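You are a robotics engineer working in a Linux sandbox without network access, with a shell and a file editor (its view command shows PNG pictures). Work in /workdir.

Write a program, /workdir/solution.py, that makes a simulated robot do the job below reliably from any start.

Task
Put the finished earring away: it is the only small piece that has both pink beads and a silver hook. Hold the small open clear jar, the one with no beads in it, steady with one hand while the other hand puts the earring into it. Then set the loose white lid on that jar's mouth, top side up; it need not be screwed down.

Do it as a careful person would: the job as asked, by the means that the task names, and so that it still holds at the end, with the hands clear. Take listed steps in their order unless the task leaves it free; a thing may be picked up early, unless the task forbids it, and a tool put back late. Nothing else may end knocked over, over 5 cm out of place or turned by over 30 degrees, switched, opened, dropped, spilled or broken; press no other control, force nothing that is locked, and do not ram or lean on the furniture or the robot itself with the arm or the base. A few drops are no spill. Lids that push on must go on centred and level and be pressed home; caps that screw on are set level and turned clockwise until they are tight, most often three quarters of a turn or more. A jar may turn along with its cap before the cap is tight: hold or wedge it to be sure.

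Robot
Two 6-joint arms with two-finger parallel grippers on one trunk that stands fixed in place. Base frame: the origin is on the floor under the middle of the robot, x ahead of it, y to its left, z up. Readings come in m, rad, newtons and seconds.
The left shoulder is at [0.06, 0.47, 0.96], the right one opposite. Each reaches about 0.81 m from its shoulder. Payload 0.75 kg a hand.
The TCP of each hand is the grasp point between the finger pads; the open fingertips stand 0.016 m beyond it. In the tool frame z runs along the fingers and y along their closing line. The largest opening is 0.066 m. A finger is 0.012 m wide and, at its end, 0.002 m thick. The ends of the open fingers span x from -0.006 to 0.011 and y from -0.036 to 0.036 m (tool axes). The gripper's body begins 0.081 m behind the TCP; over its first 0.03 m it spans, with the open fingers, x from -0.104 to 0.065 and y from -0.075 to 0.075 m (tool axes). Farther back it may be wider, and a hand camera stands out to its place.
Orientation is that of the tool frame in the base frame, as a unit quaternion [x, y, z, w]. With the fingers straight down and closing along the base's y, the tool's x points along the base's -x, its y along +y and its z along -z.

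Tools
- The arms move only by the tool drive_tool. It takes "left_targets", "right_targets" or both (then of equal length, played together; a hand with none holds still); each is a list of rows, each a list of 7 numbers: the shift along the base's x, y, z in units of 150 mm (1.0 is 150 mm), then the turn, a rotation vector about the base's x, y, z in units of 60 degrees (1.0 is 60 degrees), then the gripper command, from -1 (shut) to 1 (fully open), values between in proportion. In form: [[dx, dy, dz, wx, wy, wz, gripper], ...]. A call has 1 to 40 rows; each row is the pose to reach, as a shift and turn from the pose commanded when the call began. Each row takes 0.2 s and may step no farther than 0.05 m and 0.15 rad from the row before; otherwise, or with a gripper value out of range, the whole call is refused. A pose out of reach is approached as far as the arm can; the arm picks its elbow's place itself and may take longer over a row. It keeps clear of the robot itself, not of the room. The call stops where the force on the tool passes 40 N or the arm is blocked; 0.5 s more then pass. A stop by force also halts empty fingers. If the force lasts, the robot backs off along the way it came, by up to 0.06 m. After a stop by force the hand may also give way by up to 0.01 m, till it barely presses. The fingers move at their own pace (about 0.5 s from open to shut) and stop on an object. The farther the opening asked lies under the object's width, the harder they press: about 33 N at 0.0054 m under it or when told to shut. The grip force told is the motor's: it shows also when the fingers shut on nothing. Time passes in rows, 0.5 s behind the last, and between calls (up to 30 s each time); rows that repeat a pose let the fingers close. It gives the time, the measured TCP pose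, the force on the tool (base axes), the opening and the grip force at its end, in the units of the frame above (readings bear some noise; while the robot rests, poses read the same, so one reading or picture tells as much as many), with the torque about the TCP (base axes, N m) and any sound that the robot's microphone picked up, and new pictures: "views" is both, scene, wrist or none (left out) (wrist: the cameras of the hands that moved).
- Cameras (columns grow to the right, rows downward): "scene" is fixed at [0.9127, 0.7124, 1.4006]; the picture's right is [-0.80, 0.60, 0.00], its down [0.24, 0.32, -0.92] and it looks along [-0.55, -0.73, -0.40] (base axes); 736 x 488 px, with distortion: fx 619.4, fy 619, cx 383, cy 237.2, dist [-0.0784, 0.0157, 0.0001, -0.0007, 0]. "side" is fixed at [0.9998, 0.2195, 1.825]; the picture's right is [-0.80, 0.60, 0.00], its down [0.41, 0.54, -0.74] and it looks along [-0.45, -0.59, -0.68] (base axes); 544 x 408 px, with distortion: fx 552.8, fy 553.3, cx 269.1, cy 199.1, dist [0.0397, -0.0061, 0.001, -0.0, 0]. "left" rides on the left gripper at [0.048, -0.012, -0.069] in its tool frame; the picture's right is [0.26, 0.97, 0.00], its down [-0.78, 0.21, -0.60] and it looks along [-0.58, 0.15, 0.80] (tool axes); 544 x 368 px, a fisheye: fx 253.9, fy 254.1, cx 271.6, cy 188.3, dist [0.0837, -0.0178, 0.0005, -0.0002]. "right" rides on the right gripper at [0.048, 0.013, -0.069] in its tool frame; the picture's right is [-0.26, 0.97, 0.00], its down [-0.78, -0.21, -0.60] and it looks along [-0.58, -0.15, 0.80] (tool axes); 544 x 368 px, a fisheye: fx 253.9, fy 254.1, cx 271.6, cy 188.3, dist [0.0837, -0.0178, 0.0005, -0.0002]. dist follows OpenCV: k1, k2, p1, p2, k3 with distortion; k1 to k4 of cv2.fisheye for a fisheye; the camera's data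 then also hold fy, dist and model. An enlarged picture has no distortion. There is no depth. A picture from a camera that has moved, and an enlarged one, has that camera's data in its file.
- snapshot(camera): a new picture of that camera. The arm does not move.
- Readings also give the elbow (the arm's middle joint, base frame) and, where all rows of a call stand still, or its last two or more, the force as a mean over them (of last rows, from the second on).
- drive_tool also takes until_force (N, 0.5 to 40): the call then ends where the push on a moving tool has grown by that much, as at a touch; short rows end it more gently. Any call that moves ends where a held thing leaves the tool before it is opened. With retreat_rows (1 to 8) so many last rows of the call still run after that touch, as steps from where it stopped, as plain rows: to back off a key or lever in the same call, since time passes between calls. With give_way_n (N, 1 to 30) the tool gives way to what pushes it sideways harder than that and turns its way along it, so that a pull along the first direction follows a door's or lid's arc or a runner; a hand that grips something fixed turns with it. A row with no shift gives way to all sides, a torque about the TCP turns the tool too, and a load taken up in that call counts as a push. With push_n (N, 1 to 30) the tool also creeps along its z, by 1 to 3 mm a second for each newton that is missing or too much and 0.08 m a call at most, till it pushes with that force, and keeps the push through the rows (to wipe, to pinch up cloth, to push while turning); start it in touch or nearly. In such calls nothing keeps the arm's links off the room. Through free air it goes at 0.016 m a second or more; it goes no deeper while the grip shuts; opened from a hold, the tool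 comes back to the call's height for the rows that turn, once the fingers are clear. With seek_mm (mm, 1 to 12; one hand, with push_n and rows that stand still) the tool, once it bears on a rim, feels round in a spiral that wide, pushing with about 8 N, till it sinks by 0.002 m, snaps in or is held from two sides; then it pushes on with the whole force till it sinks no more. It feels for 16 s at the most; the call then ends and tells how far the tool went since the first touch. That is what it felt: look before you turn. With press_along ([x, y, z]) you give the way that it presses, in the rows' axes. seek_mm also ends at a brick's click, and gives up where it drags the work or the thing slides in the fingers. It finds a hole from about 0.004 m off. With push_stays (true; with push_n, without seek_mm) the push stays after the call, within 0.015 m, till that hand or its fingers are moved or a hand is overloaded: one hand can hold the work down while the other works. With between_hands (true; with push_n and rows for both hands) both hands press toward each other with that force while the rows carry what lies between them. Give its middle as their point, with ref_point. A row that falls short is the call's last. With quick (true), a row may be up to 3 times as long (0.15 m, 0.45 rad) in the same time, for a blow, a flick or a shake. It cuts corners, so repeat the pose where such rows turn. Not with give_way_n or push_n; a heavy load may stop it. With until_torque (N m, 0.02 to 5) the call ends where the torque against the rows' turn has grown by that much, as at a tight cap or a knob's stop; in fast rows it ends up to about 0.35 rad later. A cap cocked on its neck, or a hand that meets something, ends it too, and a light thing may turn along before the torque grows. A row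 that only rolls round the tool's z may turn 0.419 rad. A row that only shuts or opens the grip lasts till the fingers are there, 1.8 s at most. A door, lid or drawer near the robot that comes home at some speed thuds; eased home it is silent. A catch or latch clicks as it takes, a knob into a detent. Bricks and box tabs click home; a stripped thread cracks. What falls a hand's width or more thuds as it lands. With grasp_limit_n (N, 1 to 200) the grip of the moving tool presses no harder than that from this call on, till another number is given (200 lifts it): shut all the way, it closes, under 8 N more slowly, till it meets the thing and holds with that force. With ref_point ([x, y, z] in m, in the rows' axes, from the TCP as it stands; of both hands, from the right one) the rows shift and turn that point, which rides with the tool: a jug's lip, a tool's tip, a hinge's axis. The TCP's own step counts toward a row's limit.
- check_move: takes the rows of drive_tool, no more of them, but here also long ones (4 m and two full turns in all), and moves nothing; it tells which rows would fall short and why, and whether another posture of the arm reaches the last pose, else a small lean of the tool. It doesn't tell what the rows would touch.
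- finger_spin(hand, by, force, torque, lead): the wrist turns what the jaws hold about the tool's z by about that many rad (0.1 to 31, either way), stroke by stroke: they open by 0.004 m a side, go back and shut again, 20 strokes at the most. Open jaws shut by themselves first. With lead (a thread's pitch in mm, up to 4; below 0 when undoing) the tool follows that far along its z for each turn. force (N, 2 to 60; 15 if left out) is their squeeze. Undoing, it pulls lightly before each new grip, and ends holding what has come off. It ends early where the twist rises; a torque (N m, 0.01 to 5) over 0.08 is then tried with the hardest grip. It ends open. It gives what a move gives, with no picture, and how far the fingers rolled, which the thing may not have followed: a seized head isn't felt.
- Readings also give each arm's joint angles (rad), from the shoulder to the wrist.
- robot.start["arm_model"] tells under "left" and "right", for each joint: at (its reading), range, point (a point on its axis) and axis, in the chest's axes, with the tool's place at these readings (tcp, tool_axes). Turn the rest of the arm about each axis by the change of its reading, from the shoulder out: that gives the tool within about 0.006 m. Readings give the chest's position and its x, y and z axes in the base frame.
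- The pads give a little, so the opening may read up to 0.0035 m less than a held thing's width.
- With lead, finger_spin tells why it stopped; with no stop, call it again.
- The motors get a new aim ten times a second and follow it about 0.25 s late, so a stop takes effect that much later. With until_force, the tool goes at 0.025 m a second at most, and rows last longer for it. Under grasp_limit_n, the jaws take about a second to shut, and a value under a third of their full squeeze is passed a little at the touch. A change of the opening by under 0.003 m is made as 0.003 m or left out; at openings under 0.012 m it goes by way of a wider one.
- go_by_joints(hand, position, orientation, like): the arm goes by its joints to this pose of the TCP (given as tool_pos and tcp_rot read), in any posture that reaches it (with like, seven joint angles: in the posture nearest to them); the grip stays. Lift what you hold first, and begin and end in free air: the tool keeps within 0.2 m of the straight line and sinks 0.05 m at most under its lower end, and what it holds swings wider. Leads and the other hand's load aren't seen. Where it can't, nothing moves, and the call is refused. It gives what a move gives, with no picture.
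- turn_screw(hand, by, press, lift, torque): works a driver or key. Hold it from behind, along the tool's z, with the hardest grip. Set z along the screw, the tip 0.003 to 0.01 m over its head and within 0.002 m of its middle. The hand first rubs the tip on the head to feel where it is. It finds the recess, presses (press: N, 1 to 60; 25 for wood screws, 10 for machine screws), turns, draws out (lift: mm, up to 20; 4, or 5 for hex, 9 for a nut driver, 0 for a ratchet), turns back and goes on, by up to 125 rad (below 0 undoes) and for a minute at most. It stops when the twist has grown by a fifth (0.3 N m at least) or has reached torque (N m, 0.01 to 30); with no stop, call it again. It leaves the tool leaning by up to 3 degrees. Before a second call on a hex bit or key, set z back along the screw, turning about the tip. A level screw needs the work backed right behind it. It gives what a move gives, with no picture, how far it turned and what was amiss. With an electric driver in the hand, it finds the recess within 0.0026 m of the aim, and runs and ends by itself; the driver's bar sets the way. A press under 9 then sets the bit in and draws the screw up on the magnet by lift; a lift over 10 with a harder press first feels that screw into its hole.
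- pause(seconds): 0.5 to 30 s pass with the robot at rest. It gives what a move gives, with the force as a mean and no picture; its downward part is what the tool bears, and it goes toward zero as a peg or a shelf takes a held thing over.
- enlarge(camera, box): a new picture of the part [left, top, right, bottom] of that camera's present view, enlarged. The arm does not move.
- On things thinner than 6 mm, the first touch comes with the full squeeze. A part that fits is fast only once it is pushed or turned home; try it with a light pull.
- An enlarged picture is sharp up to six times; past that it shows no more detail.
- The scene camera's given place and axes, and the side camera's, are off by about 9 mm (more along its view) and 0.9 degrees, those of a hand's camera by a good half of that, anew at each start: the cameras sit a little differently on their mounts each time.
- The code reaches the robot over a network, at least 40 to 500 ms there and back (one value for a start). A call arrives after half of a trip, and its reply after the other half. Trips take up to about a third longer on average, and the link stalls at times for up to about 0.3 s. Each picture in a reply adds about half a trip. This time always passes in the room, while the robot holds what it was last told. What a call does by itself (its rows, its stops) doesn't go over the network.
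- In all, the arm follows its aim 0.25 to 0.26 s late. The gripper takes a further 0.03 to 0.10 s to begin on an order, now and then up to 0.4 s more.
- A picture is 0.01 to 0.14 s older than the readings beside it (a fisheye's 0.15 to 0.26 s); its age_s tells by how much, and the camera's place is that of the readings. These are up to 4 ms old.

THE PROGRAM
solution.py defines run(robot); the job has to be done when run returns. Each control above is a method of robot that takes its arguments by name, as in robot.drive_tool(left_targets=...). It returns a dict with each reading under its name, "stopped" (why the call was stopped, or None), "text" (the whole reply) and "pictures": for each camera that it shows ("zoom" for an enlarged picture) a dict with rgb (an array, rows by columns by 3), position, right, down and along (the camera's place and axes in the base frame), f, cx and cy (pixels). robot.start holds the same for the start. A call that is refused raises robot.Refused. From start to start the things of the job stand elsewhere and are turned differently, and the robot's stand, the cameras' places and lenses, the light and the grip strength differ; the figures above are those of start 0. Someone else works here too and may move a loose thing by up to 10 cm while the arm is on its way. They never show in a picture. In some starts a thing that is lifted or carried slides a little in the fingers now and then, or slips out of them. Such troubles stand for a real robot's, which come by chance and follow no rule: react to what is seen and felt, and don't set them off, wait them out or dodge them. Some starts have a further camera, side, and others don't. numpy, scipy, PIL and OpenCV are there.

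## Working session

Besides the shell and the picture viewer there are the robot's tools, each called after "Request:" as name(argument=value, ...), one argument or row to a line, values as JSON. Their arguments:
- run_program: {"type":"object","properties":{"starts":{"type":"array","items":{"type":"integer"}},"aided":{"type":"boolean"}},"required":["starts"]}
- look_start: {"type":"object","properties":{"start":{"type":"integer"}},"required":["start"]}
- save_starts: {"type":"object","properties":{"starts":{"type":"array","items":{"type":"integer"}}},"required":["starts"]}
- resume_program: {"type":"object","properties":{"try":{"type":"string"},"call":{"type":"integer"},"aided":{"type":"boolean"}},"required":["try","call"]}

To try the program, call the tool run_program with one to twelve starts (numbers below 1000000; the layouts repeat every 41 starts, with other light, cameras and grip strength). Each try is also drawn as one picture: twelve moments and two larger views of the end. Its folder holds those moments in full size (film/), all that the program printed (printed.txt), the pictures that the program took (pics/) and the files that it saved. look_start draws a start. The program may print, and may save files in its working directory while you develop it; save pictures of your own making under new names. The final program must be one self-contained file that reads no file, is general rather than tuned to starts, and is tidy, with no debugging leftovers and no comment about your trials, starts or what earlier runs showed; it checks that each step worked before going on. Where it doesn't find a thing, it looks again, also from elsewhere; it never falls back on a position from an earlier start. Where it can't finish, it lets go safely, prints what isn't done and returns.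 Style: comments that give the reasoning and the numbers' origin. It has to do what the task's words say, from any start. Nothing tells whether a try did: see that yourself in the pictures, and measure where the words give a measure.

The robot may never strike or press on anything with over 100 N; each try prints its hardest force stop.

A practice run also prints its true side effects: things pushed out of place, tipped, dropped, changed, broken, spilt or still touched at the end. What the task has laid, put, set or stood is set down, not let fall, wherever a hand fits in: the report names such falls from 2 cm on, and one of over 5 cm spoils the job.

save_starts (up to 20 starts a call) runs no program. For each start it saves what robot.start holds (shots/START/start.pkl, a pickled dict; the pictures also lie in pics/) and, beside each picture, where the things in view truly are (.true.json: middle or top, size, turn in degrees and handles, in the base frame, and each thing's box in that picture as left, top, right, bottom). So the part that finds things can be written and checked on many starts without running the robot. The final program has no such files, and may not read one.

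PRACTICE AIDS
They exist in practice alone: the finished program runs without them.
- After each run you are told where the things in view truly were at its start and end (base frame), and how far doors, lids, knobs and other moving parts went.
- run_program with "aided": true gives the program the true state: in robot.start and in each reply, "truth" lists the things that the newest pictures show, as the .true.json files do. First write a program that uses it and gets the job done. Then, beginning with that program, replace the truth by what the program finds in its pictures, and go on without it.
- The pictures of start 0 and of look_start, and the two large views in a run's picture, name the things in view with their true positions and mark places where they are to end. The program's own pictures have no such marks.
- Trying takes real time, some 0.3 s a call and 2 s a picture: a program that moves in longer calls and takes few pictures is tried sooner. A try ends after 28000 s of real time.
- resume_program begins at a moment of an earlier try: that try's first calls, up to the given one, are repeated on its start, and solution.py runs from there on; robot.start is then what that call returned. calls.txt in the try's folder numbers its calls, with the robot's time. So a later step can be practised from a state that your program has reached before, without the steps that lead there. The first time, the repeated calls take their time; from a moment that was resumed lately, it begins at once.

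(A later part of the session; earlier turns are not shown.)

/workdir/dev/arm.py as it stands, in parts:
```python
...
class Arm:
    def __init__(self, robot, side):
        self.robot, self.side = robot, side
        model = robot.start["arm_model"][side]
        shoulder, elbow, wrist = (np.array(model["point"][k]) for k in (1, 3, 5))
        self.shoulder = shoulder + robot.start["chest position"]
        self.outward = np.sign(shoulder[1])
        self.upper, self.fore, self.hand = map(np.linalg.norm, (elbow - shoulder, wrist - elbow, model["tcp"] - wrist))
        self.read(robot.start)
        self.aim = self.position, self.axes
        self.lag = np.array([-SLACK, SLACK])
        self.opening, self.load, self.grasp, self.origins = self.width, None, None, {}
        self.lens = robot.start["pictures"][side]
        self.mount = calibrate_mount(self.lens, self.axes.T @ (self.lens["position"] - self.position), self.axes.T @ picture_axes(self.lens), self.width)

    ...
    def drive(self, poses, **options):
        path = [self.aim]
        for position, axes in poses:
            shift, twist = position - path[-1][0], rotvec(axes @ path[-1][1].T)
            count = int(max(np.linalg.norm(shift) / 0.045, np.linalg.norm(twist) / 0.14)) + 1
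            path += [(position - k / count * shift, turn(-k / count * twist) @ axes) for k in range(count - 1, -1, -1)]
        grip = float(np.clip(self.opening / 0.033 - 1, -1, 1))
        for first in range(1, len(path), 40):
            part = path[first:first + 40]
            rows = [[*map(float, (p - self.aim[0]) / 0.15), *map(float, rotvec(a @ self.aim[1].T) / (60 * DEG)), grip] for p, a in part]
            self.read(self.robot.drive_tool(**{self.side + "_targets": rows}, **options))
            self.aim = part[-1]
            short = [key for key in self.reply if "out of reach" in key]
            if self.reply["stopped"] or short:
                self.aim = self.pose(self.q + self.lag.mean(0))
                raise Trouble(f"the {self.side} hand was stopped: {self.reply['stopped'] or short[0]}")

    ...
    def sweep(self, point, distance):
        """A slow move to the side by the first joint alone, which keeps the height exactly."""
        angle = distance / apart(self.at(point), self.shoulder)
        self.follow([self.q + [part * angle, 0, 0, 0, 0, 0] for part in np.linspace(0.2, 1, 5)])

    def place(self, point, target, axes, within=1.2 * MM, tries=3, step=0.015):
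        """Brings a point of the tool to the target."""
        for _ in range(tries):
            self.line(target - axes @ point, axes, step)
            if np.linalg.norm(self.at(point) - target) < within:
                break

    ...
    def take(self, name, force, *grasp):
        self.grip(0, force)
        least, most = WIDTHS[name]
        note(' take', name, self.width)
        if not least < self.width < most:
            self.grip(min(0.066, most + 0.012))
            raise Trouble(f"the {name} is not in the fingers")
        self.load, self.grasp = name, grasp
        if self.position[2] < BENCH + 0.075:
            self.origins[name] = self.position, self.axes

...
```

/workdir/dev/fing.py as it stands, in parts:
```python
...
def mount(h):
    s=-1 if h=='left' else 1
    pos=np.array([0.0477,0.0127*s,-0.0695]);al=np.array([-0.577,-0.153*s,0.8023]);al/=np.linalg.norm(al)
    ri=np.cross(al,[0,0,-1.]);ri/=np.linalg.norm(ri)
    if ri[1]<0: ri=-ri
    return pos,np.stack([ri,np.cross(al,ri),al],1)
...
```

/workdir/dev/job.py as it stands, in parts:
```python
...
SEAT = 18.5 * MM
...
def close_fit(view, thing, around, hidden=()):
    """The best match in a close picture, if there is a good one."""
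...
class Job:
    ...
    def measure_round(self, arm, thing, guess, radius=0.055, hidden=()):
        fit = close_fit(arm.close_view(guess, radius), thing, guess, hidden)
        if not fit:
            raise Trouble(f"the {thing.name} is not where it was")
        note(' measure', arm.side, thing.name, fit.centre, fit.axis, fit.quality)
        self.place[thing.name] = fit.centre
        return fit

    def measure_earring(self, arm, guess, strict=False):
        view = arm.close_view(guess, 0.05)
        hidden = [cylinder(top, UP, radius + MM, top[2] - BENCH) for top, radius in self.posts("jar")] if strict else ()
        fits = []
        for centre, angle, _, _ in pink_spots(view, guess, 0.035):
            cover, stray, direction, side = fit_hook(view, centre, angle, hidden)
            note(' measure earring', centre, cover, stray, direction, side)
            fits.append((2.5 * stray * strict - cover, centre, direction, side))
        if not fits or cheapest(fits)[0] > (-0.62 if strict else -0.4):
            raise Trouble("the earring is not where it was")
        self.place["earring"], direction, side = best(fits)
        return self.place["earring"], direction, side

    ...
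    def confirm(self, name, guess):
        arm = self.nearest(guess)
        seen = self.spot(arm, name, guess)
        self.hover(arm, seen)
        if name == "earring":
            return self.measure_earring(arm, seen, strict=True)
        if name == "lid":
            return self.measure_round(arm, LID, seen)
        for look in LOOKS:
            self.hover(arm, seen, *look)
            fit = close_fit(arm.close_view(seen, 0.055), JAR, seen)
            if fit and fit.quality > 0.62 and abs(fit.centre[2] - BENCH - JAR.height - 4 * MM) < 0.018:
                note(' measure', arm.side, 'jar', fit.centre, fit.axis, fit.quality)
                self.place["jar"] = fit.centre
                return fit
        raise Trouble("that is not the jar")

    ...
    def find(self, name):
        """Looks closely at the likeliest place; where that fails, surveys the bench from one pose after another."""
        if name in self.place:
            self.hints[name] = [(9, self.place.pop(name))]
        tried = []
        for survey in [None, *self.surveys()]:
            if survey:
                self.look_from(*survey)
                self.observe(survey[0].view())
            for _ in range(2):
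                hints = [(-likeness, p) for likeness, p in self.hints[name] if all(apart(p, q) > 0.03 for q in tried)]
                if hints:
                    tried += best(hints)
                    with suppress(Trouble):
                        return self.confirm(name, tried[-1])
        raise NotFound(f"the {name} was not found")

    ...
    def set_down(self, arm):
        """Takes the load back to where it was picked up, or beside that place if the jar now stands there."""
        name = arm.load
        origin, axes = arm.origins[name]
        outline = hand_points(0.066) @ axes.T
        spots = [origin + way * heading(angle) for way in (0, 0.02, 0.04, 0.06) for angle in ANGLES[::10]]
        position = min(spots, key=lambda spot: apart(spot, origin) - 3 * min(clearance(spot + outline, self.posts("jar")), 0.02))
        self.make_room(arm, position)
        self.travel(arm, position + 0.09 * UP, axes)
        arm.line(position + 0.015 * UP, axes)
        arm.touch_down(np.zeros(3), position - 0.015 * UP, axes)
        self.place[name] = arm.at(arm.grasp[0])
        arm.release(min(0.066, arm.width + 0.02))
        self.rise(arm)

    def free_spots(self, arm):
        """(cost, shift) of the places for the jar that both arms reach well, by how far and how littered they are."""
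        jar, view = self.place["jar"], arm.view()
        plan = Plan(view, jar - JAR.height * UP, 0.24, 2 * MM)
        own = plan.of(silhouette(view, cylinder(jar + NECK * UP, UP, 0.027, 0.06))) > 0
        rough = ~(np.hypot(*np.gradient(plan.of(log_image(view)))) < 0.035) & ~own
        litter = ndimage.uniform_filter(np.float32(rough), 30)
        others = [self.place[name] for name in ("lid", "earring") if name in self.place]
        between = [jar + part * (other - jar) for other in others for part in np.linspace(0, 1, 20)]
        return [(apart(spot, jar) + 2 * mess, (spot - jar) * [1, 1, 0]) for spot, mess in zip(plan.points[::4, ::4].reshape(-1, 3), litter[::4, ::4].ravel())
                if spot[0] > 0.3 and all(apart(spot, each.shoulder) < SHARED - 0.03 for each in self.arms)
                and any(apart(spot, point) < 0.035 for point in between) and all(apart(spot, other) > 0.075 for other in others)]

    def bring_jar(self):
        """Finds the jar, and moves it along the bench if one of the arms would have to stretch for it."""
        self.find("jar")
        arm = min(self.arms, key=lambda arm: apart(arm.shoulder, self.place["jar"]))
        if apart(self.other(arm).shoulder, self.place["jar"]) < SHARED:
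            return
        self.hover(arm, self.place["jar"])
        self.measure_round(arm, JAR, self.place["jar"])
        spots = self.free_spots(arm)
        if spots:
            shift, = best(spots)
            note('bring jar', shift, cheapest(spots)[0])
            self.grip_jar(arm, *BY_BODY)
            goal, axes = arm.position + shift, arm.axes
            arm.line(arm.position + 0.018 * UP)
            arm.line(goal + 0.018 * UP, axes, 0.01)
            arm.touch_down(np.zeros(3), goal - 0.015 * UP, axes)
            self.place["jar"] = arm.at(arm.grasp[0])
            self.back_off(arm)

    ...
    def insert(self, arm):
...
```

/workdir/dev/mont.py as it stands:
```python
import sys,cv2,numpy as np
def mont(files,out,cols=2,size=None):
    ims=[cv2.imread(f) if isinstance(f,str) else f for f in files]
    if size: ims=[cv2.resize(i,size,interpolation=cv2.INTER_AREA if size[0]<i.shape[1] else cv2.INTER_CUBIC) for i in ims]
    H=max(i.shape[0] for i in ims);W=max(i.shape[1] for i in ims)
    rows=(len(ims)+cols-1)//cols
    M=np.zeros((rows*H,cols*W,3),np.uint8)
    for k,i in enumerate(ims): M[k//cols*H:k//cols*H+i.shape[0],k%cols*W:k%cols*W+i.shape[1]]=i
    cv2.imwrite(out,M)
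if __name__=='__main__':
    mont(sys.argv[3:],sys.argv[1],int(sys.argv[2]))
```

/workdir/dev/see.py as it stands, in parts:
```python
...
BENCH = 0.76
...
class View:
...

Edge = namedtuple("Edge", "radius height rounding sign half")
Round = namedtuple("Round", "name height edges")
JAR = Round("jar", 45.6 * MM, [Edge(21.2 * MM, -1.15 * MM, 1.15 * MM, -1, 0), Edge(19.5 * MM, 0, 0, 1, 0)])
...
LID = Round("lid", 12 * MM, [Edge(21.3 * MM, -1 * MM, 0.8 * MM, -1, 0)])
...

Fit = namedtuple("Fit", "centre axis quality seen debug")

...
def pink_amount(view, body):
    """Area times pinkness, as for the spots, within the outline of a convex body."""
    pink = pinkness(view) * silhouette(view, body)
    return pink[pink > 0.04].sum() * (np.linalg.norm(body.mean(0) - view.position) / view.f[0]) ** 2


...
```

```bash
cd /workdir && sed -n '341,$p' dev/job.py; cat dev/wrapper.py; cat dev/rep.py
```

```text
        holder = self.holding("jar")
        if holder and self.lifter:
            if not self.lifter.load:
                self.hand_over_jar(holder, BY_RING)
            self.set_down(self.lifter)
            self.lifter = None
        elif holder:
            self.back_off(holder)

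    # ---- the earring
    def plan_pick(self, arm, centre, direction):
        outline = hand_points(0.018)
        options = []
        for flip, lean, skew, sway in product((0, 1), range(-20, 35, 5), (0, 12, -12, 24, -24), (0, 10, -10)):
            tilt = lean * DEG * (1 if flip else -1)
            axes = stance(direction + flip * np.pi + skew * DEG, tilt, sway * DEG)
            point = TIPS + [np.clip(tilt / (25 * DEG), -1, 1) * 3.8 * MM, 0, 0]
            position = centre - BEAD * UP - axes @ point
            cost = ((25 - lean) / 40) ** 2 + 0.3 * flip + (skew / 20) ** 2 + (sway / 10) ** 2
            cost += arm.strain(position, axes, 0.1)
            cost += 3 * shortfall(clearance(position + outline @ axes.T, self.posts("jar", "lid")), 0.015, 0.002)
            options.append((cost, axes, point, (flip, lean, skew, sway, round(float(cost), 2))))
        note('pick plan', cheapest(options)[3])
        return best(options)[:2]

    def pick_earring(self, arm):
        centre, planned, side = self.find("earring")
        self.empty_pink = None
        axes, point = self.plan_pick(arm, centre, planned)
        self.make_room(arm, centre)
        arm.opening = 0.018
        self.travel(arm, arm.vantage(centre, axes, point, 0.09), axes)
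        for back in (0.03, 0):
            centre, direction, side = self.measure_earring(arm, centre)
            grasp = about(2, direction - planned) @ axes
            arm.place(point, centre + 0.008 * UP - back * grasp[:, 2], grasp, 2 * MM)
        centre, direction, side = self.measure_earring(arm, centre)
        for _ in range(4):
            grasp = about(2, direction - planned) @ axes
            if not arm.touch_down(point, centre - 0.025 * UP, grasp):
                raise Trouble("the bench was not felt")
            centre, direction, side = self.measure_earring(arm, np.r_[centre[:2], arm.at(point)[2] + BEAD])
            off = about(2, -direction) @ (centre - arm.at(point))
            note(' floor', arm.at(point), off)
            if abs(off[0]) < 1.6 * MM and abs(off[1]) < 3.5 * MM:
                break
            arm.line(arm.position + 0.008 * UP)
            arm.place(point, centre + 0.005 * UP, grasp)
        pivot = point + arm.axes.T @ (BEAD * UP + PIVOT * heading(direction))
        arm.take("earring", 12, pivot, *(arm.axes.T @ heading(direction + angle) for angle in (0, -side * np.pi / 2)))
        self.rise(arm)

    def plan_insert(self, arm):
        outline, along = hand_points(0.008), arm.grasp[1]
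        options = []
        for facing, lean in product(range(0, 360, 10), range(-45, 50, 5)):
            axes = stance(facing * DEG, lean * DEG)
            position = self.place["jar"] + 0.006 * UP - axes @ TIPS
            steep, gap = np.arcsin(-(axes @ along)[2]), 0
            cost = (lean / 30) ** 2 + arm.strain(position, axes, 0.06) + shortfall(steep, 45 * DEG, 10 * DEG)
            if np.isfinite(cost):
                points = position + outline @ axes.T
                gap = self.hand_gap(arm, points[16:])
                cost += 2 * shortfall(gap, 0.04, 0.015) + shortfall(clearance(points, []), 0.03, 0.01)
            options.append((cost, axes, (facing, lean, round(steep / DEG), round(float(gap), 3), round(float(cost), 2))))
        note('insert plan', cheapest(options)[2])
        return best(options)[0]

    def insert(self, arm):
        ring, axes, (pivot, _, across) = self.place["jar"], self.plan_insert(arm), arm.grasp
        hook = pivot + 4.5 * MM * across
        self.travel(arm, arm.vantage(ring, axes, hook, 0.08) + 0.02 * level(arm.shoulder - ring), axes)
        for height in (0.08, 0.043):
            arm.line(arm.vantage(ring, axes, hook, height), axes)
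            ring = plumb(self.measure_round(arm, JAR, ring), arm.at(hook))
        arm.place(hook, ring + (NECK + 0.029) * UP, axes)
        arm.place(hook, ring + (NECK + 0.008) * UP, axes, 2 * MM, step=0.006)
        end = deepest(axes, axes @ (pivot - TIPS))
        note(' deepest', end)
        arm.place(TIPS, ring + NECK * UP + end + MM * axes @ across, axes, 2 * MM, 2, 0.005)
        note(' at', arm.at(TIPS) - ring - NECK * UP)
        arm.release(0.011)
        arm.line(arm.position + 0.05 * UP)

    def pink_in_jar(self, holder):
        return pink_amount(holder.view(), cylinder(holder.at(holder.grasp[0]) - (JAR.height - 0.014) * UP, UP, 0.023, 0.016))

    def earring_in_jar(self):
        """Once the earring has left the fingers at the jar: is it in? The holder sees it through the wall, else a hand looks from above."""
        if self.empty_pink is None or self.holding("earring"):
            return False
        holder = self.holding("jar")
        if holder:
            self.park(self.other(holder))
            gain = self.pink_in_jar(holder) - self.empty_pink
            note('pink', self.empty_pink * 1e6, gain * 1e6)
            if gain > 1.5e-6:
                return True
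            self.return_jar()
        self.find("jar")
        arm = self.nearest(self.place["jar"])
        for look in LOOKS:
            self.hover(arm, self.place["jar"], *look)
            fit = self.measure_round(arm, JAR, self.place["jar"])
            floor = fit.centre - (JAR.height - 5 * MM) * fit.axis
            spots = pink_spots(arm.close_view(floor, 0.04), floor, 0.035)
            note(' in jar', *[x for s in spots for x in (s[0] - floor, s[2] * s[3] * 1e6)])
            if any(apart(centre, floor) < 21 * MM for centre, *_ in spots):
                return True
        return False

    def stow_earring(self):
        if self.earring_in_jar():
            return
        if "earring" not in self.place:
            self.find("earring")
        if not self.lifter:
            self.bring_jar()
        arm = self.holding("earring") or self.lifter or self.nearest(self.place["earring"])
        holder = self.other(arm)
        if not self.lifter and apart(holder.shoulder, self.place["jar"]) > SHARED + 0.04:
            self.grip_jar(arm, *BY_RING)
            self.lifter = arm
        if arm.load == "jar":
            self.hand_over_jar(arm, BY_FOOT)
        if not arm.load:
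            self.pick_earring(arm)
        if self.lifter:
            self.carry_jar(holder, MEETING)
        else:
            self.make_room(holder, self.place["jar"])
            self.grip_jar(holder, *BY_BODY)
        self.empty_pink = self.pink_in_jar(holder)
        self.insert(arm)
        if not self.earring_in_jar():
            raise Trouble("the earring is not seen in the jar")

    # ---- the lid
    def plan_pick_lid(self, arm, lean):
        lid, outline = self.place["lid"], hand_points(0.06)
        options = []
        for facing in range(0, 360, 10):
            axes = stance(facing * DEG, lean)
            position = lid - 0.006 * UP - axes @ TIPS
            gap = clearance(position + outline @ axes.T, self.posts("jar") if apart(lid, self.place["jar"]) > 0.02 else [])
            options.append((arm.strain(position, axes, 0.09, 0.35) + 0.15 * arm.twist(position, axes) + 3 * shortfall(gap, 0.02, 0.003), axes))
        return options

    def plan_set_lid(self, arm, lean):
        ring = self.place["jar"]
        outward = level(ring - arm.shoulder)
        options = []
        for facing, way in product(range(0, 360, 10), (1, -1)):
            axes = turn(-way * TILT * outward) @ stance(facing * DEG, lean)
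            position = ring + 0.012 * UP + 0.01 * outward - axes @ TIPS
            options.append((arm.strain(position, axes, 0.07, 0.35) + 0.15 * arm.twist(position, axes) + abs(axes[:, 1] @ outward), axes, way))
        return options

    def pick_lid(self):
        self.find("lid")
        arm, lean = best([(cheapest(self.plan_pick_lid(arm, lean))[0] + 2 * cheapest(self.plan_set_lid(arm, lean))[0] + ((lean / DEG - 28) / 20) ** 2, arm, lean)
                          for arm, lean in product(self.arms, np.arange(20, 55, 5) * DEG)])
        planned, = best(self.plan_pick_lid(arm, lean))
        note('lid plan', arm.side, lean / DEG, cheapest(self.plan_pick_lid(arm, lean))[0], cheapest(self.plan_set_lid(arm, lean))[0])
        point = TIPS + [4.8 * MM, 0, 0]
        lid = self.place["lid"]
        self.make_room(arm, lid)
        arm.opening = 0.062
        self.travel(arm, np.r_[lid[:2], max(CARRY, lid[2] + 0.06)] - planned @ point, planned)
        arm.line(arm.vantage(lid, planned, point, 0.055), planned)
        for height in (0.025, -0.005):
            fit = self.measure_round(arm, LID, lid)
            lid = plumb(fit, arm.at(point)) if lid[2] < BENCH + 0.04 else fit.centre
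            if height > 0:
                axes = turn(np.cross(UP, fit.axis)) @ planned
            grasp = lid + 0.003 * level(axes[:, 0])
            arm.place(point, grasp + height * UP, axes, 2 * MM)
        arm.nudge(point, grasp - 0.0095 * UP, 1.5 * MM)
        arm.take("lid", 12, arm.axes.T @ (lid - arm.position) * [1, 0, 1], arm.axes.T @ fit.axis, lean)
        note(' lid grasp', *arm.grasp)
        self.rise(arm)
        return arm

    def lid_in_hand(self, arm):
        top, axis, lean = arm.grasp
        view = arm.close_view(arm.at(top), 0.04)
        image = log_image(view)
        fits = [fit_round(view, image, SHADED_LID, arm.at(top + shift), arm.axes @ axis, 0.1, arm.axes[:, 1])
                for shift in np.array([[0, 0, 0], [4, 0, 0], [-4, 0, 0], [0, 0, 4], [0, 0, -4]]) * MM]
        fit = max(fits, key=lambda fit: fit.quality - np.linalg.norm(fit.centre - arm.at(top)) / 0.03)
        note(' in hand', arm.axes.T @ (fit.centre - arm.position), arm.axes.T @ fit.axis, [round(float(f.quality), 2) for f in fits])
        if fit.quality < 0.5:
            self.set_down(arm)
            raise Trouble("the lid has shifted in the fingers")
        arm.grasp = arm.axes.T @ (fit.centre - arm.position), arm.axes.T @ fit.axis, lean
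        return arm.grasp[:2]

    def set_lid(self, arm):
        def outline():
            return [cylinder(arm.at(top + MM * axis), arm.axes @ axis, 23.5 * MM, 14 * MM)]

        top, axis, lean = arm.grasp
        cost, axes, way = cheapest(self.plan_set_lid(arm, lean))
        if cost > 3:
            self.set_down(arm)
            raise Trouble("the jar is out of this hand's reach")
        ring, clear = self.place["jar"], -0.5 * MM
        self.make_room(arm, ring)
        self.travel(arm, arm.vantage(ring, axes, top, 0.09), axes)
        for turn_number in range(8):
            top, axis = self.lid_in_hand(arm)
            fit = self.measure_round(arm, JAR, ring, 0.04 if turn_number else 0.055, outline())
            ring, low = plumb(fit, arm.at(top)), way * heading(arm.q[0] + np.pi / 2)
            twist = np.cross(arm.axes @ axis, unit(fit.axis + np.tan(TILT) * low))
            note(' ring', ring, 'twist', twist / DEG / 1000, 'height', (arm.at(top) - ring)[2] * 1000, 'elbow', arm.q[2])
            if np.linalg.norm(twist) > (2 + 0.7 * turn_number) * DEG or not 0.05 < (arm.at(top) - ring)[2] < 0.068:
                axes = turn(twist) @ arm.axes
            else:
                start = ring + (NECK + clear) * UP + LID.height * unit(UP + np.tan(TILT) * low) + 5 * MM * low
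                arm.place(top, start + 5 * MM * UP, axes, 2 * MM)
                arm.nudge(top, start)
                arm.sweep(top, -way * (11 * MM + (arm.at(top) - start) @ low))
                note(' slid', np.array([low, np.cross(UP, low), UP]) @ (arm.at(top) - start))
                EXTRA.update(top2=top, axis2=axis, ring=ring, upright=fit.axis, low=low)
                mouth = arm.at(top - LID.height * axis)
                under = mouth - (mouth - ring)[2] * fit.axis
                view = arm.close_view(under, 0.045)
                starts = [(under + MM * (a * low + b * np.cross(UP, low) + c * fit.axis), fit.axis) for a, b, c in product(range(-6, 7, 3), (-1.5, 1.5), (-2, 1, 4))]
                seen = best_fit(view, log_image(view, outline()), SHADED_JAR, starts, tilt_doubt=0.005, pinned=fit.axis)
                off = (under - seen.centre) @ low
                note(' hooked', np.array([low, np.cross(UP, low), UP]) @ (under - seen.centre), seen.quality, seen.seen)
                ring = np.r_[mouth[:2], ring[2]]
                if apart(under, seen.centre) < 3.5 * MM or seen.quality < 0.55 * min(seen.seen / 0.6, 1):
                    arm.release(0.06)
                    return ring, fit.axis
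                ring = ring - off * low
                print("the lid has not caught on the neck"); note('!! not hooked')
                clear += np.sign(off) * 1.5 * MM
                arm.line(arm.position + 0.02 * UP)
            arm.place(top, arm.vantage(ring, axes, top, 0.059) + axes @ top, axes, 3 * MM)
        raise Trouble("the lid does not go onto the neck")

    def check_lid(self, arm, ring, upright):
        self.place["jar"], self.place["lid"] = ring, ring + SEAT * UP
        arm.line(arm.position + 0.04 * UP)
        seat = self.place["lid"] + 0.04 * (UP - upright)
        view = arm.close_view(seat, 0.045)
        tilts = 0.2 * np.array([[0, 0, 0], [1, 0, 0], [-1, 0, 0], [0, 1, 0], [0, -1, 0]])
        fit = best_fit(view, log_image(view), SHADED_LID, [(seat + h * UP, turn(t) @ upright) for h in (0, 4 * MM) for t in tilts], tilt_doubt=0.2, search=3.5 * MM)
        height, tilt = (fit.centre - seat) @ upright, np.arccos(fit.axis @ upright)
        note(' seated', fit.centre - seat, height * 1000, tilt / DEG, fit.quality)
        if fit.quality < 0.5 or height > 4 * MM or tilt > 7 * DEG:
            raise Trouble("the lid is not seated")

    def close_jar(self):
        self.return_jar()
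        if self.holding("lid") or "jar" not in self.place:
            self.bring_jar()
        arm = self.holding("lid") or self.pick_lid()
        self.check_lid(arm, *self.set_lid(arm))

    # ---- troubles
    def retreat(self):
        """Notes what has slipped from the fingers, and takes the hands away from the jar unless it is in the air."""
        for arm in sorted(self.arms, key=lambda arm: arm.load == "jar"):
            with suppress(*self.troubles):
                arm.rest()
                if arm.load and arm.width < 0.7 * WIDTHS[arm.load][0]:
                    note('!! lost', arm.load)
                    self.place[arm.load] = np.r_[arm.at(TIPS)[:2], BENCH + {"jar": JAR.height, "lid": LID.height, "earring": BEAD}[arm.load]]
                    arm.load = None
                if arm.load == "jar" and not self.lifter and (self.empty_pink is None or self.holding("earring")):
                    self.make_room(arm, arm.position)
                    self.back_off(arm)
                self.rise(arm)
        if not self.holding("jar"):
            self.lifter = None

    def attempt(self, step):
        """Six tries; a fruitless search of the whole bench counts for three."""
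        tries = 6
        while tries > 0:
            try:
                step()
                return True
            except self.troubles as trouble:
                print(f"{trouble}: starting the step over"); note("!!", trouble)
                tries -= 3 if isinstance(trouble, NotFound) else 1
                self.retreat()
        return False

    def clear_away(self):
        for name in ("earring", "lid"):
            if self.holding(name):
                self.set_down(self.holding(name))
        self.return_jar()
        for arm in self.arms:
            self.park(arm)


BY_BODY = (55, 50, 60), 0.022
BY_FOOT = (55, 50, 60), 0.030
BY_RING = (40,), 0.0


def run(robot):
    job = Job(robot)
    with suppress(*job.troubles):
        job.find("lid")
    if not job.attempt(job.stow_earring):
        print("Not done: the earring is not in the jar, and the lid is not on.")
    elif not job.attempt(job.close_jar):
        print("Not done: the earring is in the jar, but the lid is not seated on it.")
    if not job.attempt(job.clear_away):
        print("Not done: the hands are not clear.")
import sys; sys.path.insert(0,'/workdir/dev')
import job, arm, pickle, inspect, json, numpy as np
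np.set_printoptions(suppress=True,linewidth=200)
REC=[];T={}
MODE=open('/workdir/dev/mode').read().strip()
_view=arm.Arm.view
def view(self,picture=None):
    v=_view(self,picture)
    st=[f.function for f in inspect.stack()[1:5]]
    if picture is not self.lens or st[0]!='close_view':
        REC.append(dict(picture=v.picture,position=v.position,axes=v.axes,tool=(self.position,self.axes),width=self.width,side=self.side,stack=st,place=dict(J.place) if J else {},truth=dict(T),extra=dict(arm.EXTRA)))
        if 'jar lid' in T and 'spare bead jar' in T and ('set_lid' in st or 'check_lid' in st):
            d=T['jar lid']-T['spare bead jar'];l=arm.heading(self.q[0])
            arm.note('   true lid-jar (rad,tan,z)',np.array([d@l,d@np.cross(arm.UP,l),d[2]]),'jar',T['spare bead jar'])
    return v
arm.Arm.view=view
J=None
_init=job.Job.__init__
def init(self,robot):
    global J
    _init(self,robot);J=self
job.Job.__init__=init
class Spy:
    def __init__(s,r): s.r=r
    def __getattr__(s,n):
        a=getattr(s.r,n)
        if n not in ('snapshot','enlarge'): return a
        def f(**k):
            rep=a(**k)
            for t in rep.get('truth',[]): T[t['name']]=np.array(t['centre'])
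            return rep
        return f
_drive=arm.Arm.drive
def drive(self,poses,**o):
    try: _drive(self,poses,**o)
    finally:
        st=[f.function for f in inspect.stack()[1:6]];r=self.reply;oth='left' if self.side=='right' else 'right'
        with open('drive.txt','a') as f: print(round(r['t'],1),self.side[0],'/'.join(x[:9] for x in st if x not in('follow','attempt','run')),np.round(self.position*1000,1),'aim',np.round((self.aim[0]-self.position)*1000).astype(int),'q',np.round(self.q,2),'F',r[self.side+'_force'],r[oth+'_force'],'w',self.width,'STOP' if r['stopped'] else '',file=f)
arm.Arm.drive=drive
def peek(robot,p,r=0.16):
    for cam in ('scene','side'):
        try: pic=robot.snapshot(camera=cam)['pictures'][cam]
        except Exception: continue
        v=arm.View(pic);u=v.project(p);h=r/np.linalg.norm(p-v.position)*v.f[0];size=np.array(v.rgb.shape[1::-1]);u=np.clip(u,h,size-h)
        robot.enlarge(camera=cam,box=[int(x) for x in np.r_[u-h,u+h]])
_retreat=job.Job.retreat
def retreat(self):
    a=min(self.arms,key=lambda a:a.position[2])
    if any(x.reply['stopped'] for x in self.arms): peek(a.robot.r,a.position+[0,0,0.05])
    _retreat(self)
job.Job.retreat=retreat
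def run(robot):
    if MODE=='peek':
        print({k:v for k,v in robot.start.items() if k.startswith(('left','right'))})
        return peek(robot,np.array(robot.start['right_tool_pos'])+[0,0,0.05])
    if MODE=='lid': job.Job.stow_earring=lambda self: self.find('jar')
    try: job.run(Spy(robot))
    finally: pickle.dump(REC,open('rec.pkl','wb'))
import sys,glob,re,os
for d in sorted(glob.glob(f'runs/{sys.argv[1]}*'.replace('$*',''))):
    print('==',d)
    pat=sys.argv[2] if len(sys.argv)>2 else '.'
    if os.path.exists(d+'/notes.txt'):
        for l in open(d+'/notes.txt'):
            if re.search(pat,l) and (len(sys.argv)>2 or 'observe' not in l): print(l.rstrip()[:170])
```

```bash
cd /workdir && cat dev/data.py dev/show.py; ls runs | tail -14; ls runs/043_*30* | head -20; cat > dev/t_top.py <<'E'
import sys; sys.path.insert(0,'dev')
from job import *
import job, data
job.note=lambda *a:None
n=0;bad=0
import glob,pickle
for d in sorted(glob.glob('runs/043_*'))+sorted(glob.glob('runs/042_*')):
    for r in pickle.load(open(d+'/rec.pkl','rb')):
        st=r['stack']
        if st[0]=='close_view' and st[1] in('confirm','earring_in_jar') and 'spare bead jar' in r['truth']:
            v=View(r['picture'],r['position'],r['axes']);t=r['truth']['spare bead jar']
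            g=np.r_[t[:2],BENCH+JAR.height+SEAT]
            f=close_fit(v,LID,g);n+=1
            if f: bad+=1;print(d,st,f.centre-g,f.quality)
print(n,bad)
E
python dev/t_top.py
```

```text
from see import *
import pickle,glob,json,os
from scipy.spatial.transform import Rotation as R
np.set_printoptions(precision=4,suppress=True,linewidth=200)
def tool(r,h): return np.array(r[h+'_tool_pos']),R.from_quat(r[h+'_tcp_rot']).as_matrix()
def mounts(s):
    M={}
    for h in ('left','right'):
        p,Rt=tool(s,h);c=s['pictures'][h]
        M[h]=calibrate_mount(c,Rt.T@(c['position']-p),Rt.T@picture_axes(c),s[h+'_gripper_width'])
    return M
def hview(c,r,h,M):
    p,Rt=tool(r,h);v=View(c,p+Rt@M[h][0],Rt@M[h][1]);v.tool=(p,Rt);v.width=r[h+'_gripper_width'];return v
def starts():
    for i in sorted(int(x) for x in os.listdir('shots')):
        s=pickle.load(open(f'shots/{i}/start.pkl','rb'));T={}
        for c in s['pictures']:
            for t in json.load(open(f'shots/{i}/pics/000_{c}.true.json'))['things']: T.setdefault(t['name'],np.array(t['centre']))
        yield i,s,T
def logviews(f):
    log=pickle.load(open(f,'rb'));M=mounts(log[0]);T={}
    for r in log:
        for t in r.get('truth',[]): T[t['name']]=np.array(t['centre'])
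        if 'tag' not in r: continue
        k=list(r['pictures'])[0]
        if k!='zoom': h=k;last=r
        yield r['tag'],h,hview(r['pictures'][k],last,h,M),dict(T)
def recs(pat):
    for f in sorted(glob.glob(f'runs/{pat}*/rec.pkl'.replace('$*',''))):
        for k,r in enumerate(pickle.load(open(f,'rb'))):
            v=View(r['picture'],r['position'],r['axes']);v.tool=r['tool'];v.width=r['width'];v.side=r['side'];v.stack=r['stack'];v.place=r['place'];v.truth=r.get('truth');v.extra=r.get('extra')
            yield f.split('/')[1],k,v
def ground(v,z):
    c=v.axes@np.r_[(np.array(v.rgb.shape[1::-1])/2-v.centre)/v.f,1]
    return v.position+c*(z-v.position[2])/c[2]
from data import *
from mont import mont
import sys
pat,sel=sys.argv[1],sys.argv[2]
cols=int(sys.argv[3]) if len(sys.argv)>3 else 4
S=int(sys.argv[4]) if len(sys.argv)>4 else 380
ims=[]
for run,k,v in recs(pat):
    st=v.stack
    if eval(sel):
        im=v.rgb.astype(np.uint8)[...,::-1].copy();f=S/max(im.shape[:2]);im=cv2.resize(im,None,fx=f,fy=f,interpolation=cv2.INTER_AREA)
        cv2.putText(im,f'{run[9:]} {k} {st[1][:9]} {st[2][:9]}',(4,14),0,0.45,(0,0,255),1);ims.append(im)
print(len(ims));mont(ims[:24],'v/a.png',cols)
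042_start28
042_start29
043_start30
043_start31
043_start32
043_start33
043_start34
043_start35
043_start36
043_start37
043_start38
043_start39
043_start40
043_start41
calls.txt
drive.txt
film
film.png
notes.txt
pics
printed.txt
rec.pkl
solution.py
32 0
```

```bash
cd /workdir && cat > dev/final.py <<'EOF'
"""Puts the finished earring into the empty jar and sets the loose lid on it.

The hands truly lie some millimetres and degrees off their readings, more than the jar's neck forgives. So each hand
camera is first calibrated against its own fingers, and every exact move is aimed with a close picture from the hand
that makes it: camera and fingers share the error, and it drops out.

1. One hand pinches the earring by its beads, so that the hook hangs ahead of the fingers.
2. The other hand holds the jar while the earring is lowered into it. A jar that only one arm reaches is brought
   nearer along the bench, or else handed over and held in the air.
3. The lid comes in tilted, slides until it catches on the neck and is let go there, so the neck itself centres it.

Each step is checked by sight or touch, and is started over if the check fails. Lengths are in m, angles in rad.
A pose is a position and `axes`, a matrix with the frame's axes as its columns.
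"""
from collections import namedtuple
from contextlib import suppress
from itertools import product

import cv2
import numpy as np
from scipy import ndimage
from scipy.optimize import least_squares
from scipy.spatial.transform import Rotation

MM = 0.001
DEG = np.pi / 180
UP = np.array([0.0, 0.0, 1.0])
ANGLES = np.arange(90) * 4 * DEG

# ---- The things; their sizes are measured in enlarged pictures.
# The clear jar (58 mm high, 46 mm wide) is known by the white ring under its neck, and its place is the middle of that
# ring's top. The lid's place is the middle of its top, the earring's the middle of its beads.
BENCH = 0.76  # the bench top; exact heights come from the size of a circle in the picture, or from a touch
NECK = 12.4 * MM  # the neck's rim over the ring
MOUTH = 17 * MM  # the neck's inner radius
SEAT = 18.5 * MM  # the top of the seated lid over the ring
BEAD = 3 * MM  # the beads' middle over the bench
PIVOT = 7.9 * MM  # from the beads' middle to the loop in which the hook swings
HOOK = 0.96 * MM * np.array([0, 3.8, 9 + 2.7j, 10.2 + 7j, 12.5 + 9.9j, 15.5 + 10.3j, 18.5 + 8j, 20.2 + 3.5j, 21.7,
                             29.4 - 6.6j])  # the wire, traced from that loop on, as x + iy
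# What the gripper may read on each thing: its width, less the 3.5 mm that the pads give.
WIDTHS = {"earring": (3 * MM, 8 * MM), "jar": (36 * MM, 49 * MM), "lid": (40 * MM, 49 * MM)}

# A round thing is a set of circles. `height` counts from the thing's place. A rounded edge shows `rounding` outside its
# circle. Outward, the picture gets brighter (sign 1), darker (-1) or either (0). Of some circles only the near half (1)
# or the far half (-1) shows. In the shade of a hand, an edge may be brighter or darker than what lies behind it.
Edge = namedtuple("Edge", "radius height rounding sign half")
Round = namedtuple("Round", "name height edges")
JAR = Round("jar", 45.6 * MM, [Edge(21.2 * MM, -1.15 * MM, 1.15 * MM, -1, 0), Edge(19.5 * MM, 0, 0, 1, 0)])
SHADED_JAR = JAR._replace(edges=[edge._replace(sign=0) for edge in JAR.edges])
JAR_AND_RIM = JAR._replace(edges=SHADED_JAR.edges + [Edge(17.65 * MM, NECK, 0, 1, 1), Edge(18.35 * MM, NECK, 0, -1, 1)])
LID = Round("lid", 12 * MM, [Edge(21.3 * MM, -MM, 0.8 * MM, -1, 0)])
SHADED_LID = LID._replace(edges=[Edge(21.3 * MM, -MM, 0.9 * MM, 0, -1), Edge(21.4 * MM, -0.2 * MM, 0, 0, 1),
                                 Edge(22.2 * MM, -12 * MM, 0, 0, 1)])

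# ---- The robot.
OPEN = 0.066  # the largest opening
TIPS = np.array([3.7 * MM, 0, 16 * MM])  # between the fingertips, in the tool frame, as the hand cameras show them
TIP_HALF = 4.8 * MM  # half a fingertip's width
PADS = TIPS - [0, 0, 7 * MM]  # where the pads meet the jar
# The joints count as in Arm.joints. Their limits are the arm model's, narrowed to keep off a straight elbow or wrist.
LIMITS = np.array([[-3.05, 0.153, 0.25, -3.05, 0.2, -3.05], [3.05, 3.19, 2.91, 3.05, 2.2, 3.05]])
SLACK = np.array([3.5, 21, 7, 3, 5, 3]) * 0.001  # how far friction leaves each joint short of its command, as read

# ---- The way of working.
CARRY = BENCH + 0.105  # fingertips at this height take the lid or the dangling earring over the jars
SEARCH = BENCH + 0.16  # from here a hand camera shows the 10 cm by which a thing may be moved
LOOKS = (0, 0), (60, 30), (-60, 30)  # (aside, slant) in degrees: a clear jar may show poorly from one side
SHARED = 0.68  # up to this far from its shoulder, an arm reaches the bench with its elbow well bent
MEETING = np.array([0.34, 0, BENCH + 0.14])  # a place in the air that both arms reach from the side
# Grips of the jar: the hand's leans in degrees, the best first, and the pads' depth under the ring. A hand at the ring
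# leaves the foot free for the other one.
BY_BODY = (55, 50, 60), 22 * MM
BY_FOOT = (55, 50, 60), 30 * MM
BY_RING = (40,), 0.0
TILT = 14 * DEG  # puts one edge of the lid 5 mm over the neck's rim and the other 5 mm under it


class Trouble(Exception):
    """A step has not worked out."""


class NotFound(Trouble):
    """A search of the whole bench was fruitless."""


# ======================================================= Geometry

def unit(v):
    return v / np.linalg.norm(v, axis=-1, keepdims=True)


def level(v):
    return unit(v * [1, 1, 0])


def heading(angle):
    return np.array([np.cos(angle), np.sin(angle), 0.0])


def bearing(v):
    return np.arctan2(v[1], v[0])


def apart(a, b):
    """The distance of two points, seen from above."""
    return np.hypot(*(a - b)[:2])


def turn(vector):
    return Rotation.from_rotvec(vector).as_matrix()


def rotvec(matrix):
    return Rotation.from_matrix(matrix).as_rotvec()


def about(axis, angle):
    """The turn about x, y or z (0, 1, 2)."""
    c, s = np.cos(angle), np.sin(angle)
    i, j = (axis + 1) % 3, (axis + 2) % 3
    matrix = np.eye(3)
    matrix[i, i], matrix[i, j], matrix[j, i], matrix[j, j] = c, -s, s, c
    return matrix


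def spokes(axis):
    """Unit vectors all round a nearly upright axis."""
    first = unit(np.cross([0, 1, 0], axis))
    return np.cos(ANGLES)[:, None] * first + np.sin(ANGLES)[:, None] * np.cross(axis, first)


def cylinder(top, axis, radius, length):
    rim = top + radius * spokes(axis)
    return np.vstack([rim, rim - length * axis])


def cheapest(options):
    """Of tuples that begin with a cost, the one with the least."""
    return min(options, key=lambda option: option[0])


def best(options):
    """The cheapest option without its cost, which has to be finite."""
    cost, *choice = cheapest(options)
    if not np.isfinite(cost):
        raise Trouble("no pose is in reach")
    return choice


def shortfall(value, wanted, least):
    """A cost: 0 from the wanted value up, 1 at the least one, infinite below that."""
    return np.inf if value < least else (max(0, wanted - value) / (wanted - least)) ** 2


# ======================================================= Pictures

class View:
    """A hand camera's picture, fisheye or enlarged, with the camera's pose."""

    def __init__(self, picture, position, axes):
        self.position, self.axes = position, axes
        self.rgb = picture["rgb"].astype(np.float32)
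        self.grey = self.rgb.mean(2)
        self.f = np.array([picture["f"], picture.get("fy", picture["f"])])
        self.centre = np.array([picture["cx"], picture["cy"]])
        self.fisheye = picture["dist"] if picture.get("model") == "fisheye" else None

    def project(self, points):
        p = (points - self.position) @ self.axes
        if self.fisheye is None:
            scale = 1 / np.maximum(p[..., 2], 1e-6)
        else:
            radius = np.hypot(p[..., 0], p[..., 1]) + 1e-12
            angle = np.arctan2(radius, p[..., 2])
            scale = angle * np.polyval([*self.fisheye[::-1], 1], angle ** 2) / radius
        return self.centre + self.f * p[..., :2] * scale[..., None]

    def on_level(self, point, height):
        """Where the line of sight through the point has that height."""
        ray = point - self.position
        return self.position + ray * (height - self.position[2]) / ray[2]

    def silhouette(self, body):
        """A mask of the picture for the convex hull of some points."""
        hull = cv2.convexHull(np.clip(self.project(body), -5000, 5000).astype(np.int32))
        return cv2.fillConvexPoly(np.zeros(self.grey.shape, np.float32), hull, 1)

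    def brightness(self, hidden=()):
        """Log brightness, whose steps don't depend on the light; NaN on the black fingers and on `hidden` bodies."""
        size = max(3, int(self.f[0] / 60) | 1)  # dark things under a degree wide are wires or edges, not fingers
        dark = (self.grey < 0.45 * np.percentile(self.grey, 80)).astype(np.uint8)
        dark = cv2.morphologyEx(dark, cv2.MORPH_OPEN, np.ones((size, size)))
        dark = sum((self.silhouette(body) for body in hidden), cv2.dilate(dark, np.ones((size + 2, size + 2))))
        smooth = cv2.GaussianBlur(self.grey, (0, 0), max(0.6, self.f[0] / 600))
        return np.where(dark == 0, np.log(smooth + 5), np.nan).astype(np.float32)

    def pinkness(self):
        """How much red and blue both exceed green; the bench's own white takes out the camera's colour cast."""
        white = np.median(self.rgb[self.grey > np.percentile(self.grey, 60)], 0)
        rgb = cv2.GaussianBlur(self.rgb / white, (0, 0), 0.8) + 0.1
        return np.log(np.minimum(rgb[..., 0], rgb[..., 2]) / rgb[..., 1]).astype(np.float32)


class TopView:
    """A square of a plane, in cells that are `step` wide, on which things have their true shape and size."""

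    def __init__(self, view, centre, half, step, axes=np.eye(3)):
        self.step, self.middle = step, int(half / step)
        ticks = np.arange(-self.middle, self.middle + 1) * step
        x, y = np.meshgrid(ticks, ticks)
        self.points = centre + np.stack([x, y, 0 * x], -1) @ axes.T
        self.pixels = view.project(self.points)

    def of(self, image):
        return sample(image, self.pixels)


def sample(image, pixels):
    """The image's values at the pixels; NaN outside it."""
    uv = np.clip(pixels, -9, 9999).astype(np.float32)
    return cv2.remap(image, uv[..., 0], uv[..., 1], cv2.INTER_LINEAR, borderValue=np.nan)


def outward_normals(view, points, inner_points):
    """A curve's pixels, and its normals in the picture that point away from the inner points."""
    pixels = view.project(points)
    normals = unit(np.gradient(pixels, axis=0)[:, ::-1] * [1, -1])
    return pixels, normals * np.sign(((pixels - view.project(inner_points)) * normals).sum())


def find_edges(image, pixels, normals, reach, sign=1):
    """The steepest step in brightness along each normal, to a fraction of a pixel, and its strength (NaN if hidden)."""
    steps = np.linspace(-1, 1, max(17, int(8 * reach) | 1)) * reach
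    rise = np.gradient(sample(image, pixels[:, None] + steps[None, :, None] * normals[:, None]), steps, axis=1)
    seen = np.isfinite(rise).all(1)
    rise = np.nan_to_num(sign * rise if sign else np.abs(rise))
    peak, top = rise.argmax(1), rise.max(1)
    excess = rise - 0.6 * top[:, None]
    humps = np.cumsum(excess < 0, 1)
    weights = np.clip(excess, 0, None) * (humps == np.take_along_axis(humps, peak[:, None], 1))
    offsets = (weights * steps).sum(1) / (weights.sum(1) + 1e-9)
    inside = (peak > 0) & (peak < len(steps) - 1)
    return pixels + offsets[:, None] * normals, np.where(seen, top * inside, np.nan)


# ======================================================= The hand

def finger_edges(width):
    """(points, way into the finger) of the edges that a hand camera sees, in the tool frame, traced in its pictures."""
    edges = []
    for side in (1, -1):
        front, back = (TIPS + [x, side * width / 2, 0] for x in (TIP_HALF, -TIP_HALF))
        edges.append((front + (back - front) * np.linspace(0.2, 0.8, 6)[:, None], [0, side, 0]))
        depth = np.linspace(4, 45, 20)[:, None] * MM
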